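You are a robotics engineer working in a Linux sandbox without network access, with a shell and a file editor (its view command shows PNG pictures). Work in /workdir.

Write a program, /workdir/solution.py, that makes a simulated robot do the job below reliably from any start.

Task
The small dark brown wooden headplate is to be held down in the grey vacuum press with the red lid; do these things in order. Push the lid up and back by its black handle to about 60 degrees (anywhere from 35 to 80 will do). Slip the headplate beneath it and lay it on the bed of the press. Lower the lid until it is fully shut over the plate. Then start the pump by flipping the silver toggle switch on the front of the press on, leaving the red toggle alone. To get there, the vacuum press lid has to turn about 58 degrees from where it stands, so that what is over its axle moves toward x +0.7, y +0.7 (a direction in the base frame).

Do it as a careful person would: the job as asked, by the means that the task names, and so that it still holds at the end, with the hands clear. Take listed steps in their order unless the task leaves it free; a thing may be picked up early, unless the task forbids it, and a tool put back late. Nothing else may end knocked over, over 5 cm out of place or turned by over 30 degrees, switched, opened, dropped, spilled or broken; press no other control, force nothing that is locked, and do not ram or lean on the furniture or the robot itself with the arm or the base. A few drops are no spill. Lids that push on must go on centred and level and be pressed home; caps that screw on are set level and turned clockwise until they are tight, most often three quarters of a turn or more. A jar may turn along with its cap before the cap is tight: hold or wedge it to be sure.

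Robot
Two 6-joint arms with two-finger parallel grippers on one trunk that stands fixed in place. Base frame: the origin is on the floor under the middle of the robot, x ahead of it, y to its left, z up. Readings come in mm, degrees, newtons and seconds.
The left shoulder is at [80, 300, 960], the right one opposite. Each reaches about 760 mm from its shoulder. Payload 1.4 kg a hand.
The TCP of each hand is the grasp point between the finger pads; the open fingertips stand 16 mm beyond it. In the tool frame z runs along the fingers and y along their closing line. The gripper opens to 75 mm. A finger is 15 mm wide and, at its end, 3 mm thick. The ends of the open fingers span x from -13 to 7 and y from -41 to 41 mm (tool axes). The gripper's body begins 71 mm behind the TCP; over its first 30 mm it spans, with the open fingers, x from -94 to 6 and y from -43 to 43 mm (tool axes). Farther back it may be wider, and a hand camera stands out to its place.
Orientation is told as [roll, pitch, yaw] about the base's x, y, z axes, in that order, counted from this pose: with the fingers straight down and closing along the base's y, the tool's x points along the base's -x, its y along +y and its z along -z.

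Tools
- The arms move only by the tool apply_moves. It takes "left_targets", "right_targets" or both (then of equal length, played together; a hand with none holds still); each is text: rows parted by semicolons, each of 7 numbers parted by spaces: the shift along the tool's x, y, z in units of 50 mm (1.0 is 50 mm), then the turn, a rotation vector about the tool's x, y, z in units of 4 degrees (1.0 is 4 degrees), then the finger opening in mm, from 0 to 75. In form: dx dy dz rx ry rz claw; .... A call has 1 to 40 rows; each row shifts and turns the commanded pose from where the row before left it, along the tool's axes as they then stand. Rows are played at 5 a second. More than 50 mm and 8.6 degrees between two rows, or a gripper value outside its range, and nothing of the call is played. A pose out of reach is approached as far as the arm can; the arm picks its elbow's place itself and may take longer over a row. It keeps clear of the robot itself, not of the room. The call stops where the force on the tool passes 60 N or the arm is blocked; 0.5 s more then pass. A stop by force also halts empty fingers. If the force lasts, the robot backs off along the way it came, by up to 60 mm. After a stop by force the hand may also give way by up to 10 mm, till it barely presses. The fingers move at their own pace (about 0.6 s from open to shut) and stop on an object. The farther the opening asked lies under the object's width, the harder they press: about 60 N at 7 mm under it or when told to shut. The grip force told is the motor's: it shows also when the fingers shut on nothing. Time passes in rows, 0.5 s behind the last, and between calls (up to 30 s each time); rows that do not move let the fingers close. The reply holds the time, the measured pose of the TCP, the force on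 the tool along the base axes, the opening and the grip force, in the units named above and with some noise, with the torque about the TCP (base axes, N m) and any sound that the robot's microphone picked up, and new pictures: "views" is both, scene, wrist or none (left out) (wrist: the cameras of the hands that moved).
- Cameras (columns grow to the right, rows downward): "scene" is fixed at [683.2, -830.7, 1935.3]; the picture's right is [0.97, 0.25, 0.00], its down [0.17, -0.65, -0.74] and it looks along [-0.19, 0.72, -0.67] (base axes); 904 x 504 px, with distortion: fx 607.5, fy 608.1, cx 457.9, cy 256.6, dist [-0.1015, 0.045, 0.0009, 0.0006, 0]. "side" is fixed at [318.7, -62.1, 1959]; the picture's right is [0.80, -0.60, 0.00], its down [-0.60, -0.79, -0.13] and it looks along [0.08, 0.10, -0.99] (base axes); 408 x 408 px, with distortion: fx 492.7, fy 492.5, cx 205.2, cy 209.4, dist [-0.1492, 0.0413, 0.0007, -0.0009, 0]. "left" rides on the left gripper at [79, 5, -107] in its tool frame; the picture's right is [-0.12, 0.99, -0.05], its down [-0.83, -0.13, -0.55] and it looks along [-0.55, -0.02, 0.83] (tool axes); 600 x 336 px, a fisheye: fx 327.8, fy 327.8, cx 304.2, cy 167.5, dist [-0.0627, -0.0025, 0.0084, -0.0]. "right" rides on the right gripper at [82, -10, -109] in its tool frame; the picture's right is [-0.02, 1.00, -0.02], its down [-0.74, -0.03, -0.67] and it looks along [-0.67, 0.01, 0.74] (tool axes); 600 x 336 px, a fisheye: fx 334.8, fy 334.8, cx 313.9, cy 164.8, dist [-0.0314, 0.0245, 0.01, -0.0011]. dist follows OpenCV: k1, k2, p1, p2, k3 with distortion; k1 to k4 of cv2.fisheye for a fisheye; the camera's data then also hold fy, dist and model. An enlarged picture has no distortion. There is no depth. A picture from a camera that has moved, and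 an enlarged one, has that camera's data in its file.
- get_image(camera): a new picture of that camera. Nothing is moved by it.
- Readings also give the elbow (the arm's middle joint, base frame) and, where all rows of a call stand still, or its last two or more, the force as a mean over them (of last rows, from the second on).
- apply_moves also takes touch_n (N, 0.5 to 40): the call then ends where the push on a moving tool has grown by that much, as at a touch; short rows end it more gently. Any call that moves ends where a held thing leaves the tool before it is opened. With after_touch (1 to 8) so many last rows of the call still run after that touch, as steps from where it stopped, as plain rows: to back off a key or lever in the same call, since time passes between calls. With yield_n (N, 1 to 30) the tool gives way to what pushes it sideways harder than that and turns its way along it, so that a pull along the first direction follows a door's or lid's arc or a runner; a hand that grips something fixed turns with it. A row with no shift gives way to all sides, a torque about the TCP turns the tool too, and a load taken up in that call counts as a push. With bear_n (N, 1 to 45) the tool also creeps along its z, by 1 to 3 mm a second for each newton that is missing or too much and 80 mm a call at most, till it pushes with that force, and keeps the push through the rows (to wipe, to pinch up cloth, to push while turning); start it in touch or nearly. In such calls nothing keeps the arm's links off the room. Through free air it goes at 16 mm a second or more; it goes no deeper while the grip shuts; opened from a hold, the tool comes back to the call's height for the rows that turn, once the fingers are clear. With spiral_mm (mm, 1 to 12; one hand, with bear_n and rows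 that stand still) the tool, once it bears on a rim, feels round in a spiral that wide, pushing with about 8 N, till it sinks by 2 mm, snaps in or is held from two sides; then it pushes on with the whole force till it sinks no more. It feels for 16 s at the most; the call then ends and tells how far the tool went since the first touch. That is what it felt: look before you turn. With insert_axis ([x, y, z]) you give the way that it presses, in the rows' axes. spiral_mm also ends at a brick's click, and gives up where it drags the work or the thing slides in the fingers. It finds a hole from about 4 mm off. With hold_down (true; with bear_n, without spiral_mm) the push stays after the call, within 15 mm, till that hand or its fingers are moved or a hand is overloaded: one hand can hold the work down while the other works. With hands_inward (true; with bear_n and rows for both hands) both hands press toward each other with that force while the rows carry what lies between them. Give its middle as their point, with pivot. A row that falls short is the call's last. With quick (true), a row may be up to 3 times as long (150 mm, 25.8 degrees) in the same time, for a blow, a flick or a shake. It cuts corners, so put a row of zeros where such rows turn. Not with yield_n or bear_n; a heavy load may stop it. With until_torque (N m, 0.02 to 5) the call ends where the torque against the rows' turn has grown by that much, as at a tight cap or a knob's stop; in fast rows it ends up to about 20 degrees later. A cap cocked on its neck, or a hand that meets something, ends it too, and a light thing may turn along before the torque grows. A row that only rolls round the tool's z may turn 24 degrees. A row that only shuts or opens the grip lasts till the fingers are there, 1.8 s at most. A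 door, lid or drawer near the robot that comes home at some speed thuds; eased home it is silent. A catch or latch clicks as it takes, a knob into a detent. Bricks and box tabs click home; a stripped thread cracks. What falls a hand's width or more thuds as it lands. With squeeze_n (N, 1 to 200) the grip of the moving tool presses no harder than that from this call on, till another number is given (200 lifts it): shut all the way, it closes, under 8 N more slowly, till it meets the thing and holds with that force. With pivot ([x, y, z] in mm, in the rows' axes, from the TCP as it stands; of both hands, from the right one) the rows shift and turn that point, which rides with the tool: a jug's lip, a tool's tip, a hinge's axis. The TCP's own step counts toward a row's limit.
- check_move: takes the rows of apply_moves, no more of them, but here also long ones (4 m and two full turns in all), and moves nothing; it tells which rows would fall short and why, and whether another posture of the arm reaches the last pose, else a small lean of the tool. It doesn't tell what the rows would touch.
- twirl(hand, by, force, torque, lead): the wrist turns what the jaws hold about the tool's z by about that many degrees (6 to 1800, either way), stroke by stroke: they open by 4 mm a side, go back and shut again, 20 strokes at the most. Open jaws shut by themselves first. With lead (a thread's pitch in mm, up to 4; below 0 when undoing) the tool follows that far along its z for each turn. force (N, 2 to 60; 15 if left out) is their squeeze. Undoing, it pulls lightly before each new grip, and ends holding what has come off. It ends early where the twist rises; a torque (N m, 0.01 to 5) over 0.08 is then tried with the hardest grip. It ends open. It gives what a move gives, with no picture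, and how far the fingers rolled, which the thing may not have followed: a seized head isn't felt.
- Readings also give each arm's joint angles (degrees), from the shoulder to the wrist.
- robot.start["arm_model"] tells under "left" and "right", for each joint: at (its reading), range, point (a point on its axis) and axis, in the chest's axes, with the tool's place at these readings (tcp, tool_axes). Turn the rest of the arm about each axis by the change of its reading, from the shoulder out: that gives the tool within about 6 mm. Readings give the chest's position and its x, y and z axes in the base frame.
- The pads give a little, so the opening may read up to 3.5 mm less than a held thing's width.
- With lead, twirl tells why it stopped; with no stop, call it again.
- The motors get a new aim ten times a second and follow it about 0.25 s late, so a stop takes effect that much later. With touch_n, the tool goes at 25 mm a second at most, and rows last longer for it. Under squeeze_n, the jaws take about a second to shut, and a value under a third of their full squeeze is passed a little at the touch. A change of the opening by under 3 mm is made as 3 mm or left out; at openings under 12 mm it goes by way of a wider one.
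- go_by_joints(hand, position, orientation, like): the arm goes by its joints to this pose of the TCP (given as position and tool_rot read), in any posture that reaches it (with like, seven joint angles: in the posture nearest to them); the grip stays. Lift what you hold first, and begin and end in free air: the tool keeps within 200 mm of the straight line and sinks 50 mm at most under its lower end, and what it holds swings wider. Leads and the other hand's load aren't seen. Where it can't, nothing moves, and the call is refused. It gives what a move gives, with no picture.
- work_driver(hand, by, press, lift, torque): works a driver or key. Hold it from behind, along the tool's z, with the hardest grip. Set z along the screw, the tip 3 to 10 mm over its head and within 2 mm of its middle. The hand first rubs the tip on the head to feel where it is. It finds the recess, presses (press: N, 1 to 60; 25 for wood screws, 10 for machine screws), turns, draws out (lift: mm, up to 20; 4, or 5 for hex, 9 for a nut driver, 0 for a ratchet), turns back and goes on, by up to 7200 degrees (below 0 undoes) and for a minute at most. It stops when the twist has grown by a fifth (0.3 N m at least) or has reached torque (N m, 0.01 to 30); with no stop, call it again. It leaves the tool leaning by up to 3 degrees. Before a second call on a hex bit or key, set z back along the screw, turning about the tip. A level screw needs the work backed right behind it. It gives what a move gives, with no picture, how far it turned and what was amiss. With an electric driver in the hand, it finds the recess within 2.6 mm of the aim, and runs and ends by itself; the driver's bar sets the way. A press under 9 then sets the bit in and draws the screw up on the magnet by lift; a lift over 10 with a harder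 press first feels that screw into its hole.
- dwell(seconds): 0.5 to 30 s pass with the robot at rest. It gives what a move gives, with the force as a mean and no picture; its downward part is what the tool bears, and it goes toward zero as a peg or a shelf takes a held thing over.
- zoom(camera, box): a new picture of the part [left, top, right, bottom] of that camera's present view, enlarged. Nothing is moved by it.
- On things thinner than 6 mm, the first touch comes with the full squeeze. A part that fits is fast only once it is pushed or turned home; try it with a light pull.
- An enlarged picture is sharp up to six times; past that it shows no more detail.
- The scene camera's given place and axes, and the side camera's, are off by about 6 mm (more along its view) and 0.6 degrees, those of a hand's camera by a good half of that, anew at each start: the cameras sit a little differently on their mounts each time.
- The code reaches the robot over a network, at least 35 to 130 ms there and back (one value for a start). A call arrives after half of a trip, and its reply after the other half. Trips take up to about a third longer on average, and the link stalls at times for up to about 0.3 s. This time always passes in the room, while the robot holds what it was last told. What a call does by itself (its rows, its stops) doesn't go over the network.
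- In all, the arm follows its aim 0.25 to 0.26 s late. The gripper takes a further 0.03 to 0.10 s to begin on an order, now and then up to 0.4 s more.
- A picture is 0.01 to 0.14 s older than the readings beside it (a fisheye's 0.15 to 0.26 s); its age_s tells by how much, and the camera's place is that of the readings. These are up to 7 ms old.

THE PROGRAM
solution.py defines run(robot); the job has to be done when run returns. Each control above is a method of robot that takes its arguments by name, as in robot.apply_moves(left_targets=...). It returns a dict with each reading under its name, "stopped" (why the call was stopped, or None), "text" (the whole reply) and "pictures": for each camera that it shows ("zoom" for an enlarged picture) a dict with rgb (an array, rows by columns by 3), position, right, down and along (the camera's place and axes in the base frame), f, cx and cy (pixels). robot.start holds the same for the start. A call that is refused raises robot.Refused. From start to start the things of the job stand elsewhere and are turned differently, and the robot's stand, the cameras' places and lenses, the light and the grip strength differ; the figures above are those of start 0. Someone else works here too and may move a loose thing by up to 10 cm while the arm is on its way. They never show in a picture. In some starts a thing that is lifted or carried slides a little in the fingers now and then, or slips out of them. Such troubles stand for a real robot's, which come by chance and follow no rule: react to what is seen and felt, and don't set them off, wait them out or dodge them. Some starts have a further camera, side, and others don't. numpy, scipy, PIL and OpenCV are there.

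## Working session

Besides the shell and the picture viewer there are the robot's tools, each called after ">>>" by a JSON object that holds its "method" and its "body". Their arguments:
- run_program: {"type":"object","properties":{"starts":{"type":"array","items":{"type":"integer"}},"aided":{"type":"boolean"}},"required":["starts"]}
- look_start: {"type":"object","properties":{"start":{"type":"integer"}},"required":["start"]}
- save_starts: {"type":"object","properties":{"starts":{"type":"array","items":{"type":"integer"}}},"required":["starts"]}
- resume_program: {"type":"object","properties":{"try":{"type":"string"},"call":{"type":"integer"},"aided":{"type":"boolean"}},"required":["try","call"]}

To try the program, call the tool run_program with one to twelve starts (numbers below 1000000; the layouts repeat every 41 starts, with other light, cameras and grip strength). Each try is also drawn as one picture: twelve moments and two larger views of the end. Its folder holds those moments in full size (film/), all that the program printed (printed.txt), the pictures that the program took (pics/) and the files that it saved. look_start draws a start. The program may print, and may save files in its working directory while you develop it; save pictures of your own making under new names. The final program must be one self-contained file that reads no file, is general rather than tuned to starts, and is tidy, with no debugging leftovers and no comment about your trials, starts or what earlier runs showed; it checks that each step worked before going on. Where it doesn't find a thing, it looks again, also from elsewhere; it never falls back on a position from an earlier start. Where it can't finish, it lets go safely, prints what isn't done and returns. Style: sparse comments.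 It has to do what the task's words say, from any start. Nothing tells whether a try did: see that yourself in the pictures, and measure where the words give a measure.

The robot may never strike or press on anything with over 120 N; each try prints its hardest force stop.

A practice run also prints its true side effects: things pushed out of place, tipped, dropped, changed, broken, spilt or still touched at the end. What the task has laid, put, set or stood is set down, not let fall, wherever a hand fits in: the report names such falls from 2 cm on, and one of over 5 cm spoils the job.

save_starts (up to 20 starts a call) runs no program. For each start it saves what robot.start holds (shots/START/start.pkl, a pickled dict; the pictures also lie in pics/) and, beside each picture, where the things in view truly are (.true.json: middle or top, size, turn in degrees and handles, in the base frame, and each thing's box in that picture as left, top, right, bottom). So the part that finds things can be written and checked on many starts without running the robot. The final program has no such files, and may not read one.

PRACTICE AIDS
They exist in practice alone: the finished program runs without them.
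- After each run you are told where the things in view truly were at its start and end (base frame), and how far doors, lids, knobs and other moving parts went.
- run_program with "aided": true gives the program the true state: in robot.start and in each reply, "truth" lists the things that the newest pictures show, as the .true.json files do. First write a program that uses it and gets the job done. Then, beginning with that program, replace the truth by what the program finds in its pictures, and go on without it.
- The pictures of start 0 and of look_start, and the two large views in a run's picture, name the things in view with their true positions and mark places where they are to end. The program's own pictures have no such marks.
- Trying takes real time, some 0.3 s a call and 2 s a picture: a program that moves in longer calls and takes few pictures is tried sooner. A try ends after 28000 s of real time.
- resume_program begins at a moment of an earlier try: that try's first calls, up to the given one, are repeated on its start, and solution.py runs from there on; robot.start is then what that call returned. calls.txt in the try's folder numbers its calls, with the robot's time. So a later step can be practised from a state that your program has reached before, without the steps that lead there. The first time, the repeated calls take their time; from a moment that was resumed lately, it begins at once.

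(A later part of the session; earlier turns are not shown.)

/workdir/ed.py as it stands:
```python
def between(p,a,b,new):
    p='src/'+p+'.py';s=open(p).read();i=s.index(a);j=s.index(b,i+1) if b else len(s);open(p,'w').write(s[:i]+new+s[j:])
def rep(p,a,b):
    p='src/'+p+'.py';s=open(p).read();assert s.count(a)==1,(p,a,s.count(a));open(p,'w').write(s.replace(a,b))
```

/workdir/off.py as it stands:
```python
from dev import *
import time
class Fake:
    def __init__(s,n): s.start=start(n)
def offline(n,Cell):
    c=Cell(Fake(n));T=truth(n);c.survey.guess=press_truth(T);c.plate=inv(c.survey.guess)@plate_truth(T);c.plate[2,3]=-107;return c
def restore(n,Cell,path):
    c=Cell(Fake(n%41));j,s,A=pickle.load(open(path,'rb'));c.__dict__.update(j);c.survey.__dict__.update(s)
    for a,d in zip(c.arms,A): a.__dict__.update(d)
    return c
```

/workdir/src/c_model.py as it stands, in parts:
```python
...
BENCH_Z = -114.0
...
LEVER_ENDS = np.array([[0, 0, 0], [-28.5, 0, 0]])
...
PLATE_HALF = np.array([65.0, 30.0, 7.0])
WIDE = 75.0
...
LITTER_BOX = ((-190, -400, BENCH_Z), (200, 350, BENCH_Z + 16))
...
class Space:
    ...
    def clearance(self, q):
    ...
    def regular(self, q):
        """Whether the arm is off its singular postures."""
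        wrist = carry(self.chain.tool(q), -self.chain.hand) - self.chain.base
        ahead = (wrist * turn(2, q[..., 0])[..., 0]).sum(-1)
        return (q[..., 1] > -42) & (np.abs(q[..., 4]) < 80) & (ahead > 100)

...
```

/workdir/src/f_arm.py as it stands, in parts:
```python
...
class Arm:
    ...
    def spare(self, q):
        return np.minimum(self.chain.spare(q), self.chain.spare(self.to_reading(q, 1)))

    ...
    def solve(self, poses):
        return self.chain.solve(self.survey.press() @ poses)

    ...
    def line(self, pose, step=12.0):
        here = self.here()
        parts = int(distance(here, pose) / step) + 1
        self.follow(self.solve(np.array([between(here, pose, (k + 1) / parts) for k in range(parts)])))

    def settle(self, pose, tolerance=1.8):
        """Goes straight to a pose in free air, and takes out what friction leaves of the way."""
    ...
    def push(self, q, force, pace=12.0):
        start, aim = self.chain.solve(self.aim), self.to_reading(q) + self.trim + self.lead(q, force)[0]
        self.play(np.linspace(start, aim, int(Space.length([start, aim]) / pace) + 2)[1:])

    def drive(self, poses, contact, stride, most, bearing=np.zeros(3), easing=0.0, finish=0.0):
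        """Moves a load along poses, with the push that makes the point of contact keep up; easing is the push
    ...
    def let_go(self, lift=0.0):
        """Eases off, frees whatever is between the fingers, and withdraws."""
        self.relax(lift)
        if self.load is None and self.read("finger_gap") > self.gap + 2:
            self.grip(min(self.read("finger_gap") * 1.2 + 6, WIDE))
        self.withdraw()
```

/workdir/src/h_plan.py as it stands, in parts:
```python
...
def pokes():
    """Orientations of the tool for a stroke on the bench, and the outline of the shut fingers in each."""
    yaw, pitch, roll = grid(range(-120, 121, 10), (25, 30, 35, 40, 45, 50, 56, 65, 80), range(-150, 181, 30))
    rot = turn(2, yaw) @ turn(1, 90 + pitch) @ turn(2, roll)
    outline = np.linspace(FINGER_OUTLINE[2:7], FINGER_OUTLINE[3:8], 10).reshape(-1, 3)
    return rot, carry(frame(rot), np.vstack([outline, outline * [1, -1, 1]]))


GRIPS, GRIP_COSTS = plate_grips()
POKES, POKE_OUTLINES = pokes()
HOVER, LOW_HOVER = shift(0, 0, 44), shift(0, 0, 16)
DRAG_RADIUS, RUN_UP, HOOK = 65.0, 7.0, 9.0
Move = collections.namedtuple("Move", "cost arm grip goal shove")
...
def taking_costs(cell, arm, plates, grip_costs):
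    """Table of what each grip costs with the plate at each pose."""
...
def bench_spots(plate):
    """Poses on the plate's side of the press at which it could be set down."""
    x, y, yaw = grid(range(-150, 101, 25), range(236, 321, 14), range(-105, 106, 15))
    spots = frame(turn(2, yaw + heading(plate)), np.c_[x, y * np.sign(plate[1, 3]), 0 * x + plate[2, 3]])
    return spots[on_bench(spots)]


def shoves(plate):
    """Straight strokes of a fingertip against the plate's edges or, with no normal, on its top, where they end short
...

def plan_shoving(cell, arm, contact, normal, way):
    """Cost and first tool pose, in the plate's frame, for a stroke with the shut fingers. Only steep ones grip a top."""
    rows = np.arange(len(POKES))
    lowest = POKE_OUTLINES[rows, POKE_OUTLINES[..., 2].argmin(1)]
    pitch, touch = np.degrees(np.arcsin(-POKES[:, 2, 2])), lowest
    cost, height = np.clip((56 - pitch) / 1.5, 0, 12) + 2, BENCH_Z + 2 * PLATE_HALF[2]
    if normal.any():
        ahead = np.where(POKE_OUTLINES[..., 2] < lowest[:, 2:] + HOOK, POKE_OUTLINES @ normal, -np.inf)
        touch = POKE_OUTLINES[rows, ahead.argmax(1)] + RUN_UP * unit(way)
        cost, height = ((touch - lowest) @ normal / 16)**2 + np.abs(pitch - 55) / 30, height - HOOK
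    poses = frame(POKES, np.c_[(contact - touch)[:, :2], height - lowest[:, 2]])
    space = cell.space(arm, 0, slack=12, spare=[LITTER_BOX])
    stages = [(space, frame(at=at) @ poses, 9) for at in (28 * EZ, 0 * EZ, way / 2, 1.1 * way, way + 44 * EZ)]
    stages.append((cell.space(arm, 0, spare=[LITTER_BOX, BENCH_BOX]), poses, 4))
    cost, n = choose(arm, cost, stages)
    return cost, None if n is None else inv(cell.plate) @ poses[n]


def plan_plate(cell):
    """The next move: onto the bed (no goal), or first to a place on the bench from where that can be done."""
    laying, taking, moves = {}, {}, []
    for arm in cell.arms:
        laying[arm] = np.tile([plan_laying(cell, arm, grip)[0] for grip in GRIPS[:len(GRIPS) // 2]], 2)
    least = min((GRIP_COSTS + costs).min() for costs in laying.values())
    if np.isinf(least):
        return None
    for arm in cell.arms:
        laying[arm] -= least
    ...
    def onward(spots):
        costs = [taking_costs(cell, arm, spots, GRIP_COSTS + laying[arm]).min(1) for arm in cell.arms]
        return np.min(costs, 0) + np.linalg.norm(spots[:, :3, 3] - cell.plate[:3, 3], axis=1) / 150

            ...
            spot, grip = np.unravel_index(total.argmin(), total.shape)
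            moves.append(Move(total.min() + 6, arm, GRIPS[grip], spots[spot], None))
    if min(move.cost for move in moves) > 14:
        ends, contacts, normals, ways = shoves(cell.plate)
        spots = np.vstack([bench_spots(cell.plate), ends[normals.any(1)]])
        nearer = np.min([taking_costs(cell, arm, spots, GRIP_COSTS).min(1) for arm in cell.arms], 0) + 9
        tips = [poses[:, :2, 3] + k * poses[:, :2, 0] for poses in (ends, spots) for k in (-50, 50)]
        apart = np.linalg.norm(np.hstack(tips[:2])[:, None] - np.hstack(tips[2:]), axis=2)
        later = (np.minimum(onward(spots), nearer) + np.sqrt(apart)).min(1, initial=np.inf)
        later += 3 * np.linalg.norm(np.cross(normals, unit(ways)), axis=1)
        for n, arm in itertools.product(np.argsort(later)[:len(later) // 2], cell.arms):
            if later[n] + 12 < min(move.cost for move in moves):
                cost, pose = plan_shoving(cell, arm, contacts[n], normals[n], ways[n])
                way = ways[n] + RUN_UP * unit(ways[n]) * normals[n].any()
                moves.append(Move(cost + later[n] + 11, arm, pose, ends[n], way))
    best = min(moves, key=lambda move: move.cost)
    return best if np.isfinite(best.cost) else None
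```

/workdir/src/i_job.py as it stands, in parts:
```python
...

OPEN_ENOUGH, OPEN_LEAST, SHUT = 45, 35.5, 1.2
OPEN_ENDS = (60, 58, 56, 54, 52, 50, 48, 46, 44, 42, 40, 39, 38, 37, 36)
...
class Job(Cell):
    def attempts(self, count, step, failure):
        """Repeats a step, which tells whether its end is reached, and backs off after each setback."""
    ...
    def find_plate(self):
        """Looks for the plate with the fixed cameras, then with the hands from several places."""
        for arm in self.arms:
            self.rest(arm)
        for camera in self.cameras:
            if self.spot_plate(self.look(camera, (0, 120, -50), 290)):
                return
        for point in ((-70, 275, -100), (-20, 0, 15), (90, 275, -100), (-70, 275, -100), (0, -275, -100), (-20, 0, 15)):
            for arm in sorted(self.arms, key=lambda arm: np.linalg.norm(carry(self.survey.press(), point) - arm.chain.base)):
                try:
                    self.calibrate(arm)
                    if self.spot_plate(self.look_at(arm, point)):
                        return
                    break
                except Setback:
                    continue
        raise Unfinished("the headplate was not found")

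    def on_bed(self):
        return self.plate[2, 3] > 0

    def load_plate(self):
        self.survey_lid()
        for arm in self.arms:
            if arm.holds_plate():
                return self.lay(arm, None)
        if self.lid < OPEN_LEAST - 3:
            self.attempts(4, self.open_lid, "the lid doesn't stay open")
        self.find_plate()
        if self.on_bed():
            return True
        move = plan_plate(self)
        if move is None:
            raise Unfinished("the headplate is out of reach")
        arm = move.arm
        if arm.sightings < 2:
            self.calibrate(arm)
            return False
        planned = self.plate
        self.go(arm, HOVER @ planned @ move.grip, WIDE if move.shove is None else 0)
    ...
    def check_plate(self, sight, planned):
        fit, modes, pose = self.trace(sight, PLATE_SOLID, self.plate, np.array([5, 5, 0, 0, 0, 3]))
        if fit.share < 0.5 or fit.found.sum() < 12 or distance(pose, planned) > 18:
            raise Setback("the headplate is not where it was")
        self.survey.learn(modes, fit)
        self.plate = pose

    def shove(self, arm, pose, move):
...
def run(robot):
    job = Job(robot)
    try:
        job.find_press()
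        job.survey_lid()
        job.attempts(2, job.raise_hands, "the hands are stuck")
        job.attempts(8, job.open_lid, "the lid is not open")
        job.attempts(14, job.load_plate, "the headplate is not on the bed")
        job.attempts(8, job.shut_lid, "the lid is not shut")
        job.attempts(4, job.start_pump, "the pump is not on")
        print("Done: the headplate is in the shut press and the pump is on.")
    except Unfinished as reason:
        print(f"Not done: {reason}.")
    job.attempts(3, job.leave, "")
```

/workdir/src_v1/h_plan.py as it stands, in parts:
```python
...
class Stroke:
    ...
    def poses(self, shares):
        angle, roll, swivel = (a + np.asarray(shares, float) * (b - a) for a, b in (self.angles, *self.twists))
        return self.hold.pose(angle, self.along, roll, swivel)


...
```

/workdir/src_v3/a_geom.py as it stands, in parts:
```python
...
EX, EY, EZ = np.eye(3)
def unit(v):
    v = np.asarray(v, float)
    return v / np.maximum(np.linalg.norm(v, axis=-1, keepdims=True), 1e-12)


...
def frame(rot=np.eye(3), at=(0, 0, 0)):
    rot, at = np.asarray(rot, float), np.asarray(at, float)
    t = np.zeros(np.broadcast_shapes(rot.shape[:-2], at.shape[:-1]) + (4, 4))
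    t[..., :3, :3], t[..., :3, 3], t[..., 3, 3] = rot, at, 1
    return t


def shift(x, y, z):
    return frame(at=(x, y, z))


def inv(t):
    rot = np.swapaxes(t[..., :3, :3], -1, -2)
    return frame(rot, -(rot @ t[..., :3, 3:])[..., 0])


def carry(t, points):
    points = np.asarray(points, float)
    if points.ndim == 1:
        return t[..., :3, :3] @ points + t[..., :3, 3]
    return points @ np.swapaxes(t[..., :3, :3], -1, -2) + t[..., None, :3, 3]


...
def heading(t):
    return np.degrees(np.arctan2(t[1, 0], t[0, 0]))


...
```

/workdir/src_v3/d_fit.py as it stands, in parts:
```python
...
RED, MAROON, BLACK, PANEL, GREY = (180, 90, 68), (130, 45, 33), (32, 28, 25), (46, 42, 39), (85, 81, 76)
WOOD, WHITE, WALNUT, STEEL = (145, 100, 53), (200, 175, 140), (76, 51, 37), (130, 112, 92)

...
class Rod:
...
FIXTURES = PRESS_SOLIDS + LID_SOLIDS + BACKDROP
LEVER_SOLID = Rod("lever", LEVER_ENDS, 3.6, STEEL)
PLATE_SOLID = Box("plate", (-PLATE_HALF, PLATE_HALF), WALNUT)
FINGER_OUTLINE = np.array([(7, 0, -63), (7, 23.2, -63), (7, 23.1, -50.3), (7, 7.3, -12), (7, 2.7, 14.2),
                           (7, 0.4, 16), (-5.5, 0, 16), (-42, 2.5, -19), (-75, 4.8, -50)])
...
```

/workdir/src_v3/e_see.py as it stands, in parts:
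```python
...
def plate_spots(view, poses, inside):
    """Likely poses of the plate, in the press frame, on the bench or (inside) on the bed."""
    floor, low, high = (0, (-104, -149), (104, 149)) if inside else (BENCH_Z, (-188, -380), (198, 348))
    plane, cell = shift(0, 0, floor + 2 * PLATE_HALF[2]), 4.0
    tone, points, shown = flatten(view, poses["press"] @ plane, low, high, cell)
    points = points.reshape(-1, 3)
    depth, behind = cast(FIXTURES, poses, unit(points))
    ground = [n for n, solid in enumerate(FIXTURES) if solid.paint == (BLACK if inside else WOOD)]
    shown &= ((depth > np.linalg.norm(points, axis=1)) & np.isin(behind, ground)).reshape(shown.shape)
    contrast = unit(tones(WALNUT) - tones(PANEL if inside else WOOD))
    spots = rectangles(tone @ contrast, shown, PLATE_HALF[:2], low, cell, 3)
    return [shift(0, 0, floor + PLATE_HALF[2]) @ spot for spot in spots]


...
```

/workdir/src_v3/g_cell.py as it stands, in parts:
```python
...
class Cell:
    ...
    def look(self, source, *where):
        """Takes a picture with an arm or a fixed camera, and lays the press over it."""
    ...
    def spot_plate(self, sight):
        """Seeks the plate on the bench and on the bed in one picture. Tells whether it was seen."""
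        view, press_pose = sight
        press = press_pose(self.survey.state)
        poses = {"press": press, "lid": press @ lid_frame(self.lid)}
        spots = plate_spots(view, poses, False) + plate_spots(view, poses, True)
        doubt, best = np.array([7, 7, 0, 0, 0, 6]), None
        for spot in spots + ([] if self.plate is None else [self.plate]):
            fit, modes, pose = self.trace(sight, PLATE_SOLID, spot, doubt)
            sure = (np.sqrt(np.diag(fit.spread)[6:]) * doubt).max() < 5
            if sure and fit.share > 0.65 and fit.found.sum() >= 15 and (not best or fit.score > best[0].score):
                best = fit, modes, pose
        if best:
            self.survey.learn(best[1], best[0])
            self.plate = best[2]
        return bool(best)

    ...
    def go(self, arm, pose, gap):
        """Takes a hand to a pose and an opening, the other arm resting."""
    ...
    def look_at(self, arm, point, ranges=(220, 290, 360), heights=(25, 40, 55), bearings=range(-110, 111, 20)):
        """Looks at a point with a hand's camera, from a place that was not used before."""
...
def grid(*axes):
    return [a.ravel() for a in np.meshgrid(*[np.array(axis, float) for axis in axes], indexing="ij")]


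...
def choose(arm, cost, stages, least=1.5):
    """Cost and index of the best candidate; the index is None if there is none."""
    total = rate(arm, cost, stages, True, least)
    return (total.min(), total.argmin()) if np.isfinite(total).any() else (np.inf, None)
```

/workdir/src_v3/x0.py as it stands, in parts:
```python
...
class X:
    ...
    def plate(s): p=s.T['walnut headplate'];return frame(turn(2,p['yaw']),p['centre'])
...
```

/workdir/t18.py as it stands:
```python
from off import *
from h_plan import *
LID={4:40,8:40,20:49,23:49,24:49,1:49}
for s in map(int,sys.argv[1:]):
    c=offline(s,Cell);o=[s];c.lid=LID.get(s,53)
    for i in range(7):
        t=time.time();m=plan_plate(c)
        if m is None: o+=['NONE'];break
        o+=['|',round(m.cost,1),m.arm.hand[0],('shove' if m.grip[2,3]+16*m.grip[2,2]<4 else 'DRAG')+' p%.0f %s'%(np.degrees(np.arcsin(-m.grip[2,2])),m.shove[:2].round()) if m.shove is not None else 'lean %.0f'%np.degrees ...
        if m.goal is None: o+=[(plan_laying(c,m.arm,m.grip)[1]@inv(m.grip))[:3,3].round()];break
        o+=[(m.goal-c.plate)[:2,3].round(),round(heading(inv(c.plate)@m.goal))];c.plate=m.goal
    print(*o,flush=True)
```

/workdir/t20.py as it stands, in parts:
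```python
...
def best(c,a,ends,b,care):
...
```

```bash
cd /workdir && export OMP_NUM_THREADS=1 && cat > e1.py <<'E'
from ed import *
between('h_plan','''    space = cell.space(arm, 0, slack=12, spare=[LITTER_BOX])
    stages = [(space, frame(at=at)''','def plan_plate','''    for need, extra in ((9, 0), (1, 4)):
        space = cell.space(arm, 0, slack=need, spare=[LITTER_BOX])
        stages = [(space, frame(at=at) @ poses, need) for at in (28 * EZ, 0 * EZ, way / 2, 1.1 * way, way + 44 * EZ)]
        least, n = choose(arm, cost, stages, 0.8)
        if n is not None:
            return least + extra, inv(cell.plate) @ poses[n]
    return np.inf, None


''')
rep('h_plan','grid(range(-120, 121, 10), (25, 30, 35, 40, 45, 50, 56, 65, 80), range(-150, 181, 30))','grid(range(-105, 106, 7), (25, 30, 35, 40, 45, 50, 56, 65, 80), range(-135, 136, 15))')
rep('h_plan','np.sqrt(apart)).min(1','np.sqrt(apart) / 2 + apart / 10).min(1')
E
python e1.py; sed -i "s/m.grip\[2,3\]+16\*m.grip\[2,2\]<4/carry(m.grip,FINGER_OUTLINE[2:8])[:,2].min()<4/" t18.py; (python t18.py 8 1 22 > o1.txt & python t18.py 28  > o2.txt; wait); cat o1.txt o2.txt; sed -i 's/arm=min(c.arms.*/arm=c.arms[0]/' t48.py; python t48.py 28 | tail -9
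```

```text
8 | 18.5 l shove p35 [-109.   42.] t9.1 [-79.  18.] 41 | -0.0 l lean 72 t6.0 [-12.  72.  14.]
1 | 17.3 l shove p45 [  4. 117.] t13.6 [20. 70.] -43 | -0.0 l lean 64 t7.0 [-12.  18.   7.]
22 | 22.5 r shove p35 [-116.   17.] t13.5 [-81.   0.] 41 | 6.8 l lean 48 t10.3 [-24.   2.] 45 | 0.0 r lean 56 t9.8 [-0.  0.  7.]
28 | 31.2 r shove p25 [ 27. -17.] t18.0 [ 15. -14.] -8 | 36.1 r DRAG p50 [-7.  3.] t15.2 [-6.  1.] -3 | 34.2 r DRAG p50 [-14.  13.] t16.5 [-10.   9.] -8 | 29.8 r DRAG p50 [-19.  24.] t20.1 [-12.  17.] -13 | 23.5 r DRAG p56 [-9. -2.] t21.1 [-9. -2.] 0 | 21.4 r DRAG p56 [-15.  14.] t21.9 [-13.  11.] -6 | 4.1 r lean 48 t8.1 [-0.  0.  7.]
      360 340 320 300 280 260 240 220
 180    .   .   .   .   .   .   .   .
 160    .   .   .   .   .   .   .   .
 140    .   .   .   .   .   .   .   .
 120   20   .   .   .   .   .   .   .
 100   30  25   .   .   .   .   .   .
  80   35  35  30  25   .   .   .   .
  60   40  40  35  35  30   .   .   .
  40   45  45  40  40  35  30  30   .
```

```bash
cd /workdir && export OMP_NUM_THREADS=1 && cat > e1.py <<'E'
from ed import *
between('h_plan','def plan_shoving','def plan_plate','''def plan_shoving(cell, arm, contact, normal, way):
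    """Cost, first tool pose in the plate's frame, and way of a stroke with the shut fingers. They must be steep to
    grip the top. Where there is little room, a short stroke may do with the tips hooked just over the edge."""
    rows = np.arange(len(POKES))
    lowest = POKE_OUTLINES[rows, POKE_OUTLINES[..., 2].argmin(1)]
    pitch, touch = np.degrees(np.arcsin(-POKES[:, 2, 2])), lowest
    for extra, need, hook, run_up in ((0, 9, 9, 7), (4, 1, 4, 2)):
        cost = np.clip((56 - pitch) / 1.5, 0, 12) + 4
        if not normal.any():
            hook = run_up = 0
        elif extra and np.linalg.norm(way) > 46:
            break
        else:
            ahead = np.where(POKE_OUTLINES[..., 2] < lowest[:, 2:] + hook, POKE_OUTLINES @ normal, -np.inf)
            touch = POKE_OUTLINES[rows, ahead.argmax(1)]
            cost = ((touch - lowest) @ normal / hook)**2 / 3 + np.abs(pitch - 55) / 30
        lead_in, height = run_up * unit(way), BENCH_Z + 2 * PLATE_HALF[2] - hook
        poses = frame(POKES, np.c_[(contact - touch - lead_in)[:, :2], height - lowest[:, 2]])
        space = cell.space(arm, 0, slack=need, spare=[LITTER_BOX])
        places = [28 * EZ, 0 * EZ, way / 2, way + 2 * lead_in, way + 44 * EZ]
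        least, n = choose(arm, cost, [(space, frame(at=at) @ poses, need) for at in places], 0.8)
        if n is not None:
            return least + extra, inv(cell.plate) @ poses[n], way + lead_in
    return np.inf, None, way


''')
rep('h_plan','''                cost, pose = plan_shoving(cell, arm, contacts[n], normals[n], ways[n])
                way = ways[n] + RUN_UP * unit(ways[n]) * normals[n].any()
''','''                cost, pose, way = plan_shoving(cell, arm, contacts[n], normals[n], ways[n])
''')
rep('h_plan','DRAG_RADIUS, RUN_UP, HOOK = 65.0, 7.0, 9.0','DRAG_RADIUS = 65.0')
rep('h_plan',"later += 3 * np.linalg.norm(np.cross(normals, unit(ways)), axis=1)","later += 3 * np.abs(np.cross(normals, unit(ways))[:, 2]) + np.maximum(np.abs(ends[:, 1, 3]) - 295, 0) / 6")
E
python e1.py; sed -i "s/:,2\].min()<4/:,2].min()<5.5/" t18.py; (python t18.py 8 1 22 > o1.txt & python t18.py 28  > o2.txt; wait); cat o1.txt o2.txt
```

```text
8 | 17.4 l shove p35 [-109.   42.] t9.0 [-79.  18.] 41 | -0.0 l lean 72 t6.5 [-12.  72.  14.]
1 | 18.1 l shove p56 [-114.  -26.] t15.1 [-103.   -3.] -19 | 4.2 l lean 64 t7.8 [0. 0. 7.]
22 | 21.6 r shove p35 [-116.   17.] t13.9 [-81.   0.] 41 | 6.8 l lean 48 t9.7 [-24.   2.] 45 | 0.0 r lean 56 t9.1 [-0.  0.  7.]
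28 | 31.3 r shove p25 [ 27. -17.] t18.6 [ 15. -14.] -8 | 38.1 r DRAG p50 [-7.  3.] t16.9 [-6.  1.] -3 | 36.2 r DRAG p50 [-14.  13.] t17.3 [-10.   9.] -8 | 32.2 r DRAG p50 [-17.  11.] t20.5 [-14.   6.] -8 | 25.3 r shove p40 [-19.  19.] t21.2 [-9. 11.] -11 | 4.5 r lean 48 t8.0 [-0.  0.  7.]
```

```bash
cd /workdir && export OMP_NUM_THREADS=1 && cat > t46.py <<'E'
from off import *
from h_plan import *
import h_plan
np.set_printoptions(precision=1,suppress=True,linewidth=200)
c=offline(28,Cell);c.lid=53
spots,contacts,normals,ways=shoves(c.plate)
arm=c.arms[1]
def ch(arm,cost,stages,least):
    ok=np.isfinite(cost);o=[ok.sum()]
    for sp,p,need in stages: q=arm.solve(p);ok&=(arm.spare(q)>least)&sp.regular(q);o+=[ok.sum()]
    if ok.any():
        cl=np.array([sp.clearance(arm.solve(p[ok])) for sp,p,need in stages]);o+=[cl[:,cl.min(0).argmax()]]
    if need==1: print('   ',*o)
    return np.inf,None
h_plan.choose=ch
for n in np.flatnonzero((normals[:,0]<-.7)&(np.linalg.norm(ways,axis=1)<46)):
    print(spots[n,:2,3],round(heading(spots[n])),contacts[n,:2],ways[n,:2],end='');plan_shoving(c,arm,contacts[n],normals[n],ways[n])
E
python t46.py
```

```text
[ 81.9 301.3] -112 [140.2 315.1] [-11.4  22.2]    5301 0 0 0 0 0
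[ 76.4 297.7] -112 [140.2 315.1] [-16.8  18.5]    5301 0 0 0 0 0
[ 69.  305.8] -103 [140.2 315.1] [-30.2  33.4]    5301 0 0 0 0 0
[ 71.6 293.5] -113 [140.2 315.1] [-21.   13.6]    5301 0 0 0 0 0
[ 60.5 297.8] -105 [140.2 315.1] [-37.8  24.4]    5301 0 0 0 0 0
[ 67.8 289. ] -115 [140.2 315.1] [-23.8   7.7]    5301 0 0 0 0 0
[ 53.5 289.2] -107 [140.2 315.1] [-42.8  13.8]    5301 0 0 0 0 0
[ 65.3 284.6] -117 [140.2 315.1] [-25.    1.3]    5301 0 0 0 0 0
[ 48.6 281. ] -112 [140.2 315.1] [-44.9   2.3]    5301 0 0 0 0 0
[ 78.8 303.3] -113 [130.9 300.9] [-11.4  22.2]    5301 2 2 2 2 2 [  8.3 -12.7 -12.7 -12.7  31.3]
[ 73.2 300. ] -113 [130.9 300.9] [-16.8  18.5]    5301 2 2 2 2 2 [  8.5 -12.7 -12.7 -12.7  29.3]
[ 62.9 309.3] -105 [130.9 300.9] [-30.2  33.4]    5301 2 2 2 2 2 [  8.5 -12.7 -12.7 -12.7  31.3]
[ 68.5 296.1] -115 [130.9 300.9] [-21.   13.6]    5301 2 2 2 2 2 [  8.9 -12.7 -12.7 -12.7  24.7]
[ 54.3 301.9] -107 [130.9 300.9] [-37.8  24.4]    5301 2 2 2 2 2 [  8.9 -12.7 -12.7 -12.7  31.3]
[ 65.1 291.7] -117 [130.9 300.9] [-23.8   7.7]    5301 2 2 2 2 2 [  9.2 -12.7 -12.7 -12.7  19.3]
[ 47.9 293.8] -111 [130.9 300.9] [-42.8  13.8]    5301 2 2 2 2 2 [  9.2 -12.7 -12.7 -12.7  25.4]
[ 63.2 287.1] -119 [130.9 300.9] [-25.    1.3]    5301 2 2 2 2 2 [  9.7 -12.7 -12.7 -12.7  13.4]
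[ 44.1 285.7] -116 [130.9 300.9] [-44.9   2.3]    5301 2 2 2 2 2 [  9.7 -12.7 -12.7 -12.7  14.4]
[ 76.  305.9] -115 [121.7 286.6] [-11.4  22.2]    5301 22 22 21 21 21 [ 6.7  2.6  5.6  5.6 28.9]
[ 70.5 303.1] -116 [121.7 286.6] [-16.8  18.5]    5301 22 22 21 21 21 [ 7.   2.7  5.6  5.6 25.5]
[ 57.5 314.4] -110 [121.7 286.6] [-30.2  33.4]    5301 22 22 21 20 20 [ 7.   2.7  5.6  5.6 40.4]
[ 66.2 299.3] -118 [121.7 286.6] [-21.   13.6]    5301 20 20 20 19 19 [ 7.4  2.9  5.6  5.6 21. ]
[ 49.6 307.5] -114 [121.7 286.6] [-37.8  24.4]    5301 20 20 19 19 19 [ 7.4  2.9  5.6  5.6 31.8]
[ 63.4 294.8] -120 [121.7 286.6] [-23.8   7.7]    5301 19 19 19 18 18 [ 7.9  3.1  5.2  5.6 15.5]
[ 44.4 299.5] -118 [121.7 286.6] [-42.8  13.8]    5301 19 19 18 18 18 [ 7.9  3.1  5.6  5.6 21.7]
[ 62.3 289.9] -123 [121.7 286.6] [-25.    1.3]    5301 18 18 18 18 18 [-2.  -6.9 -6.6 -6.2 -0.8]
[ 42.4 290.9] -123 [121.7 286.6] [-44.9   2.3]    5301 18 18 18 17 17 [-2.  -6.9 -6.4 -5.5  0.2]
[ 74.7 308.8] -118 [112.5 272.3] [-11.4  22.2]    5301 73 73 72 70 69 [-0.4 -0.4  9.9  9.9 21.8]
[ 69.9 306.1] -121 [112.5 272.3] [-16.8  18.5]    5301 70 70 69 67 67 [-0.1 -0.1  9.1  9.9 18.4]
[ 55.9 320. ] -118 [112.5 272.3] [-30.2  33.4]    5301 70 70 69 66 66 [-0.1 -0.1  9.9  9.9 33.2]
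[ 66.3 302.2] -123 [112.5 272.3] [-21.   13.6]    5301 69 69 68 68 68 [ 0.3  0.3  7.1  9.9 13.8]
[ 49.5 313. ] -123 [112.5 272.3] [-37.8  24.4]    5301 69 69 68 65 65 [ 0.3  0.3  9.9  9.9 24.7]
[ 64.2 297.3] -125 [112.5 272.3] [-23.8   7.7]    5301 66 66 65 65 65 [0.7 0.7 4.6 9.6 8.4]
[ 45.8 304.3] -127 [112.5 272.3] [-42.8  13.8]    5301 66 66 65 63 63 [ 0.7  0.7  7.7  9.9 14.6]
[ 63.7 291.8] -127 [112.5 272.3] [-25.    1.3]    5301 65 65 64 64 64 [1.3 1.3 1.9 2.7 2.5]
[ 45.  294.4] -131 [112.5 272.3] [-44.9   2.3]    5301 65 65 64 64 64 [1.3 1.3 2.4 3.7 3.5]
[ 75.8 310.8] -123 [103.3 258. ] [-11.4  22.2]    5301 167 167 167 164 163 [-6.5 -6.5  4.6  9.9 15.8]
[ 71.9 307.8] -125 [103.3 258. ] [-16.8  18.5]    5301 165 165 165 162 162 [-6.2 -6.2  3.1  9.9 12.4]
[ 68.9 303.4] -128 [103.3 258. ] [-21.   13.6]    5301 163 163 163 161 161 [-5.8 -5.8  1.   9.9  7.8]
[ 54.6 315.2] -132 [103.3 258. ] [-37.8  24.4]    5301 163 163 162 158 158 [-5.8 -5.8  6.4  9.9 18.6]
[ 67.2 297.9] -130 [103.3 258. ] [-23.8   7.7]    5301 160 160 160 160 160 [-5.3 -5.3 -1.5  3.6  2.4]
[ 51.6 305.2] -136 [103.3 258. ] [-42.8  13.8]    5301 160 160 160 157 157 [-5.3 -5.3  1.6  9.7  8.5]
[ 66.8 291.8] -131 [103.3 258. ] [-25.    1.3]    5301 158 158 158 158 158 [-4.8 -4.8 -4.2 -3.3 -3.6]
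[ 78.7 311.2] -126 [ 94.  243.8] [-11.4  22.2]    5301 291 291 288 286 277 [-11.4 -11.4  -0.3   9.9  10.8]
[ 75.4 307.6] -129 [ 94.  243.8] [-16.8  18.5]    5301 285 285 282 281 281 [-9.7 -9.7 -0.4 10.5  8.9]
[ 72.8 302.7] -131 [ 94.  243.8] [-21.   13.6]    5301 280 280 278 276 276 [-9.3 -9.3 -2.5  6.5  4.3]
[ 61.6 313.2] -138 [ 94.  243.8] [-37.8  24.4]    5301 280 280 277 273 273 [-9.3 -9.3  2.9 10.5 15.1]
[ 71.1 296.8] -132 [ 94.  243.8] [-23.8   7.7]    5301 277 277 275 274 274 [-10.3 -10.3  -6.4  -1.4  -2.6]
[ 58.4 302.3] -141 [ 94.  243.8] [-42.8  13.8]    5301 277 277 274 273 273 [-10.3 -10.3  -3.4   4.8   3.5]
[ 70.4 290.3] -133 [ 94.  243.8] [-25.    1.3]    5301 275 275 274 273 273 [-9.8 -9.8 -9.1 -8.3 -8.5]
[ 81.9 310.3] -129 [ 84.8 229.5] [-11.4  22.2]    5301 411 411 409 407 397 [-12.1 -12.4 -11.3 -11.1   8. ]
[ 78.9 306.2] -131 [ 84.8 229.5] [-16.8  18.5]    5301 407 407 406 403 403 [ -7.7 -11.3 -13.3  -8.5   8.4]
[ 72.8 319.1] -138 [ 84.8 229.5] [-30.2  33.4]    5301 407 407 404 399 399 [-16.  -16.    0.7   9.9  18.2]
[ 76.4 300.9] -133 [ 84.8 229.5] [-21.   13.6]    5301 405 405 404 402 402 [-12.1 -12.4 -11.3 -13.5   6.1]
[ 67.9 309.2] -141 [ 84.8 229.5] [-37.8  24.4]    5301 405 405 403 400 400 [-12.1 -12.4 -11.3 -10.1   8.4]
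[ 74.5 294.8] -134 [ 84.8 229.5] [-23.8   7.7]    5301 400 400 399 398 398 [-12.1 -12.4 -11.3 -11.3   1.7]
[ 64.1 298.2] -142 [ 84.8 229.5] [-42.8  13.8]    5301 400 400 398 396 396 [-12.1 -12.4 -11.3 -13.3   6.5]
[ 73.5 288.3] -134 [ 84.8 229.5] [-25.    1.3]    5301 399 399 398 397 397 [ -6.3 -11.3 -11.3 -11.3   4. ]
```

```bash
cd /workdir && export OMP_NUM_THREADS=1 && cat > e1.py <<'E'
from ed import *
between('h_plan','        spots = np.vstack([bench_spots(cell.plate), ends','            if later[n] + 12','''        gain = cell.plate[0, 3] - ends[:, 0, 3]
        taken = np.min([taking_costs(cell, arm, ends, GRIP_COSTS).min(1) for arm in cell.arms], 0)
        later = np.min([onward(ends), taken + 9, np.where(gain > 3, 14 + 18 * np.exp(-gain / 40), np.inf)], 0)
        later += 3 * np.abs(np.cross(normals, unit(ways))[:, 2]) + np.maximum(np.abs(ends[:, 1, 3]) - 295, 0) / 6
        for n, arm in itertools.product(np.argsort(later), cell.arms):
''')
between('i_job','        planned = self.plate\n','        arm.settle(shift(0, 0, 14) @ pose, 1.5)','''        planned, hover, gap = (self.plate, HOVER, WIDE) if move.shove is None else (self.plate, shift(0, 0, 32), 0)
        self.go(arm, hover @ planned @ move.grip, gap)
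        for height in (hover, shift(0, 0, 22)):
            arm.settle(height @ self.plate @ move.grip, 2.5)
            self.check_plate(self.look(arm), planned)
        pose = self.plate @ move.grip
        arm.way_out = HOVER[:3, 3] @ pose[:3, :3]
        if move.shove is not None:
            return self.shove(arm, pose, move)
''')
between('i_job','        arm.settle(shift(0, 0, 18) @ pose, 2.5)','        arm.let_go()','''        arm.settle(shift(0, 0, 14) @ pose)
        arm.line(pose, 4)
        arm.way_out -= 10 * unit(move.shove) @ pose[:3, :3]
        on_top = carry(move.grip, FINGER_OUTLINE[2:8])[:, 2].min() > PLATE_HALF[2] - 0.5
        bearing = -(6 if on_top else 1) * EZ
        arm.push(arm.solve(pose), bearing)
        arm.drive(frame(at=np.linspace(0, move.shove, 60)) @ pose, 15 * EZ, 20, 14, bearing)
''')
E
python e1.py; (python t18.py 8 1 22 10 > o1.txt & python t18.py 28 6 17 > o2.txt; wait); cat o1.txt o2.txt
```

```text
8 | 17.4 l shove p35 [-109.   42.] t7.2 [-79.  18.] 41 | -0.0 l lean 72 t6.4 [-12.  72.  14.]
1 | 18.1 l shove p56 [-114.  -26.] t12.3 [-103.   -3.] -19 | 4.2 l lean 64 t7.9 [0. 0. 7.]
22 | 24.6 r shove p35 [-116.   17.] t11.7 [-81.   0.] 41 | 6.8 l lean 48 t9.8 [-24.   2.] 45 | 0.0 r lean 56 t8.7 [-0.  0.  7.]
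10 | 15.6 r shove p45 [-3. 32.] t26.4 [ 3. 16.] -10 | 1.6 r lean 40 t10.0 [-12.   0.   7.]
28 | 46.3 r shove p25 [-45.  14.] t16.9 [-43.  11.] 5 | 24.3 r shove p30 [-167.   -5.] t9.7 [-160.   -5.] -1 | 3.6 r lean 48 t7.9 [-12.   0.   7.]
6 | 13.8 l shove p56 [-49.  18.] t14.7 [-42.  16.] 0 | -0.0 l lean 56 t9.2 [-12.  18.   7.]
17 | 18.3 r shove p45 [-109.   42.] t11.3 [-71.  39.] -41 | 0.0 r lean 56 t9.0 [-0.  0.  7.]
```

```bash
cd /workdir && export OMP_NUM_THREADS=1 && cat > e1.py <<'E'
from ed import *
rep('e_see',"plane, cell = shift(0, 0, floor + 2 * PLATE_HALF[2]), 4.0","plane, cell = shift(0, 0, floor + PLATE_HALF[2]), 4.0")
rep('e_see',"return [shift(0, 0, floor + PLATE_HALF[2]) @ spot for spot in spots]","return [plane @ spot for spot in spots]")
rep('g_cell',"np.array([7, 7, 0, 0, 0, 6]), None","np.array([10, 10, 0, 0, 0, 9]), None")
rep('g_cell',"""            if sure and fit.share > 0.65 and fit.found.sum() >= 15 and (not best or fit.score > best[0].score):
""","""            sure &= fit.found.sum() >= 15 and fit.share > (0.55 if fit.found.sum() >= 25 else 0.65)
            if sure and (not best or fit.score > best[0].score):
""")
rep('i_job',"self.spot_plate(self.look_at(arm, point))","self.spot_plate(self.look_at(arm, point, heights=(35, 50, 65)))")
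rep('i_job',"""        if self.lid < OPEN_LEAST - 3:
            self.attempts(4, self.open_lid, "the lid doesn't stay open")
        self.find_plate()
        if self.on_bed():
            return True
""","""        if self.lid < FALLEN:
            self.attempts(4, self.open_lid, "the lid doesn't stay open")
        self.find_plate()
        if self.on_bed() or self.lid < FALLEN:
            return self.on_bed()
""")
rep('i_job',"OPEN_ENOUGH, OPEN_LEAST, SHUT = 45, 35.5, 1.2","OPEN_ENOUGH, OPEN_LEAST, FALLEN, SHUT = 45, 35.5, 32.5, 1.2")
rep('i_job',"""    job.attempts(3, job.leave, "")
""","""    try:
        job.attempts(3, job.leave, "the hands are not back at rest")
    except Unfinished as reason:
        print(f"Not done: {reason}.")
""")
rep('i_job',"job.attempts(14, job.load_plate","job.attempts(18, job.load_plate")
rep('d_fit',"""LEVER_SOLID = Rod("lever", LEVER_ENDS, 3.6, STEEL)
""","")
rep('d_fit',"WOOD, WHITE, WALNUT, STEEL = (145, 100, 53), (200, 175, 140), (76, 51, 37), (130, 112, 92)","WOOD, WHITE, WALNUT = (145, 100, 53), (200, 175, 140), (76, 51, 37)")
E
python e1.py; ./mk z_dbg
```

```text
(no output)
```

>>> {"method": "run_program", "body": {"starts": [28,8,22,6], "aided": true}}

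```text
start 28: the program ran to its end; ended at 988 s after 340 calls; force stops 0; side effects: none; picture: runs/022_start28/film.png
truly, at the start (base frame, mm): vacuum press lid middle [647.0, -356.0, 1001.0], turned to -0.0 degrees (shut 0.0, open 95.0); walnut headplate middle [742.0, -69.0, 863.0], turned -124.0 degrees; vacuum press bed top [649.0, -356.0, 970.0], turned -91.0 degrees; vacuum press pump switch middle [504.0, -223.0, 900.0], turned to -0.0 degrees (shut 0.0, open 50.0); vacuum press vent valve middle [502.0, -303.0, 900.0], turned to -0.0 degrees (shut 0.0, open 50.0); vacuum press diaphragm middle [649.0, -356.0, 994.0], slid to -0.0 (shut 0.0, open 20.0)
truly, at the end (base frame, mm): vacuum press lid middle [697.0, -357.0, 1098.0], turned to 51.5 degrees (shut 0.0, open 95.0); walnut headplate middle [597.0, -34.0, 863.0], turned -123.0 degrees; vacuum press bed top [649.0, -356.0, 970.0], turned -91.0 degrees; vacuum press pump switch middle [504.0, -223.0, 900.0], turned to -0.0 degrees (shut 0.0, open 50.0); vacuum press vent valve middle [502.0, -303.0, 900.0], turned to -0.0 degrees (shut 0.0, open 50.0); vacuum press diaphragm middle [693.0, -357.0, 1093.0], slid to -0.0 (shut 0.0, open 20.0)
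truly, parts that move: vacuum press lid turns from 0 (shut) to 95 (open) degrees: -0 at the start, -0 to 51.5 on the way, 51.5 at the end; vacuum press pump switch turns from 0 (shut) to 50 (open) degrees: -0 at the start, -0 to -0 on the way, -0 at the end; vacuum press vent valve turns from 0 (shut) to 50 (open) degrees: -0 at the start, -0 to -0 on the way, -0 at the end; vacuum press diaphragm slides from 0 (shut) to 20 (open) mm: -0 at the start, -0 to -0 on the way, -0 at the end
Trying again: the headplate is not where it was.
Trying again: the headplate is not where it was.
Trying again: the headplate is not where it was.
Trying again: the headplate is not where it was.
Trying again: the headplate is not where it was.
Trying again: the headplate is not where it was.
Trying again: the headplate is not where it was.
Trying again: the headplate is not where it was.
Trying again: the headplate is not where it was.
Trying again: the headplate is not where it was.
Trying again: the headplate is not where it was.
Trying again: the headplate is not where it was.
Trying again: the headplate is not where it was.
Trying again: the headplate is not where it was.
Trying again: the headplate is not where it was.
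Not done: the headplate is not on the bed.

start 8: the program ran to its end; ended at 547 s after 341 calls; force stops 0; side effects: none; picture: runs/022_start8/film.png
truly, at the start (base frame, mm): vacuum press lid middle [808.0, 291.0, 1004.0], turned to -0.0 degrees (shut 0.0, open 95.0); walnut headplate middle [690.0, 562.0, 866.0], turned 115.0 degrees; vacuum press bed top [809.0, 293.0, 973.0], turned -44.0 degrees; vacuum press pump switch middle [613.0, 277.0, 904.0], turned to -0.0 degrees (shut 0.0, open 50.0); vacuum press vent valve middle [670.0, 221.0, 904.0], turned to -0.0 degrees (shut 0.0, open 50.0); vacuum press diaphragm middle [809.0, 293.0, 998.0], slid to -0.0 (shut 0.0, open 20.0)
truly, at the end (base frame, mm): vacuum press lid middle [808.0, 291.0, 1004.0], turned to 0.0 degrees (shut 0.0, open 95.0); walnut headplate middle [745.0, 333.0, 980.0], turned -143.0 degrees; vacuum press bed top [809.0, 293.0, 973.0], turned -44.0 degrees; vacuum press pump switch middle [613.0, 277.0, 918.0], turned to 50.0 degrees (shut 0.0, open 50.0)
truly, parts that move: vacuum press lid turns from 0 (shut) to 95 (open) degrees: -0 at the start, -0 to 39.6 on the way, 0 at the end; vacuum press pump switch turns from 0 (shut) to 50 (open) degrees: -0 at the start, -0 to 50 on the way, 50 at the end; vacuum press vent valve turns from 0 (shut) to 50 (open) degrees: -0 at the start, -0 to -0 on the way, -0 at the end; vacuum press diaphragm slides from 0 (shut) to 20 (open) mm: -0 at the start, -0 to 8.8 on the way, 8.8 at the end
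Trying again: the fingertips missed the handle.
Done: the headplate is in the shut press and the pump is on.

start 22: the program ran to its end; ended at 401 s after 201 calls; force stops 0; side effects: none; picture: runs/022_start22/film.png
truly, at the start (base frame, mm): vacuum press lid middle [627.0, -327.0, 1006.0], turned to -0.0 degrees (shut 0.0, open 95.0); walnut headplate middle [652.0, -51.0, 867.0], turned -97.0 degrees; vacuum press bed top [628.0, -327.0, 974.0], turned -89.0 degrees; vacuum press pump switch middle [478.0, -201.0, 905.0], turned to -0.0 degrees (shut 0.0, open 50.0); vacuum press vent valve middle [480.0, -281.0, 905.0], turned to -0.0 degrees (shut 0.0, open 50.0); vacuum press diaphragm middle [628.0, -327.0, 999.0], slid to -0.0 (shut 0.0, open 20.0)
truly, at the end (base frame, mm): vacuum press lid middle [680.0, -326.0, 1105.0], turned to 53.5 degrees (shut 0.0, open 95.0); walnut headplate middle [633.0, -330.0, 981.0], turned 2.0 degrees; vacuum press bed top [628.0, -327.0, 974.0], turned -89.0 degrees; vacuum press pump switch middle [478.0, -201.0, 905.0], turned to -0.0 degrees (shut 0.0, open 50.0); vacuum press vent valve middle [480.0, -281.0, 905.0], turned to -0.0 degrees (shut 0.0, open 50.0); vacuum press diaphragm middle [676.0, -326.0, 1100.0], slid to -0.0 (shut 0.0, open 20.0)
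truly, parts that move: vacuum press lid turns from 0 (shut) to 95 (open) degrees: -0 at the start, -0 to 53.5 on the way, 53.5 at the end; vacuum press pump switch turns from 0 (shut) to 50 (open) degrees: -0 at the start, -0 to -0 on the way, -0 at the end; vacuum press vent valve turns from 0 (shut) to 50 (open) degrees: -0 at the start, -0 to -0 on the way, -0 at the end; vacuum press diaphragm slides from 0 (shut) to 20 (open) mm: -0 at the start, -0 to -0 on the way, -0 at the end
Not done: the headplate is out of reach.

start 6: the program ran to its end; ended at 410 s after 232 calls; force stops 0; side effects: none; picture: runs/022_start6/film.png
truly, at the start (base frame, mm): vacuum press lid middle [636.0, 382.0, 1013.0], turned to -0.0 degrees (shut 0.0, open 95.0); walnut headplate middle [370.0, 518.0, 875.0], turned -23.0 degrees; vacuum press bed top [636.0, 384.0, 982.0], turned -2.0 degrees; vacuum press pump switch middle [500.0, 241.0, 912.0], turned to -0.0 degrees (shut 0.0, open 50.0); vacuum press vent valve middle [580.0, 238.0, 912.0], turned to -0.0 degrees (shut 0.0, open 50.0)
truly, at the end (base frame, mm): vacuum press lid middle [636.0, 382.0, 1013.0], turned to 0.0 degrees (shut 0.0, open 95.0); walnut headplate middle [620.0, 383.0, 989.0], turned 57.0 degrees; vacuum press bed top [636.0, 384.0, 982.0], turned -2.0 degrees; vacuum press pump switch middle [500.0, 241.0, 927.0], turned to 50.0 degrees (shut 0.0, open 50.0); vacuum press vent valve middle [580.0, 238.0, 912.0], turned to -0.0 degrees (shut 0.0, open 50.0)
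truly, parts that move: vacuum press lid turns from 0 (shut) to 95 (open) degrees: -0 at the start, -0 to 59.2 on the way, 0 at the end; vacuum press pump switch turns from 0 (shut) to 50 (open) degrees: -0 at the start, -0 to 50 on the way, 50 at the end; vacuum press vent valve turns from 0 (shut) to 50 (open) degrees: -0 at the start, -0 to -0 on the way, -0 at the end; vacuum press diaphragm slides from 0 (shut) to 20 (open) mm: -0 at the start, -0 to -0 on the way, -0 at the end
Done: the headplate is in the shut press and the pump is on.
```

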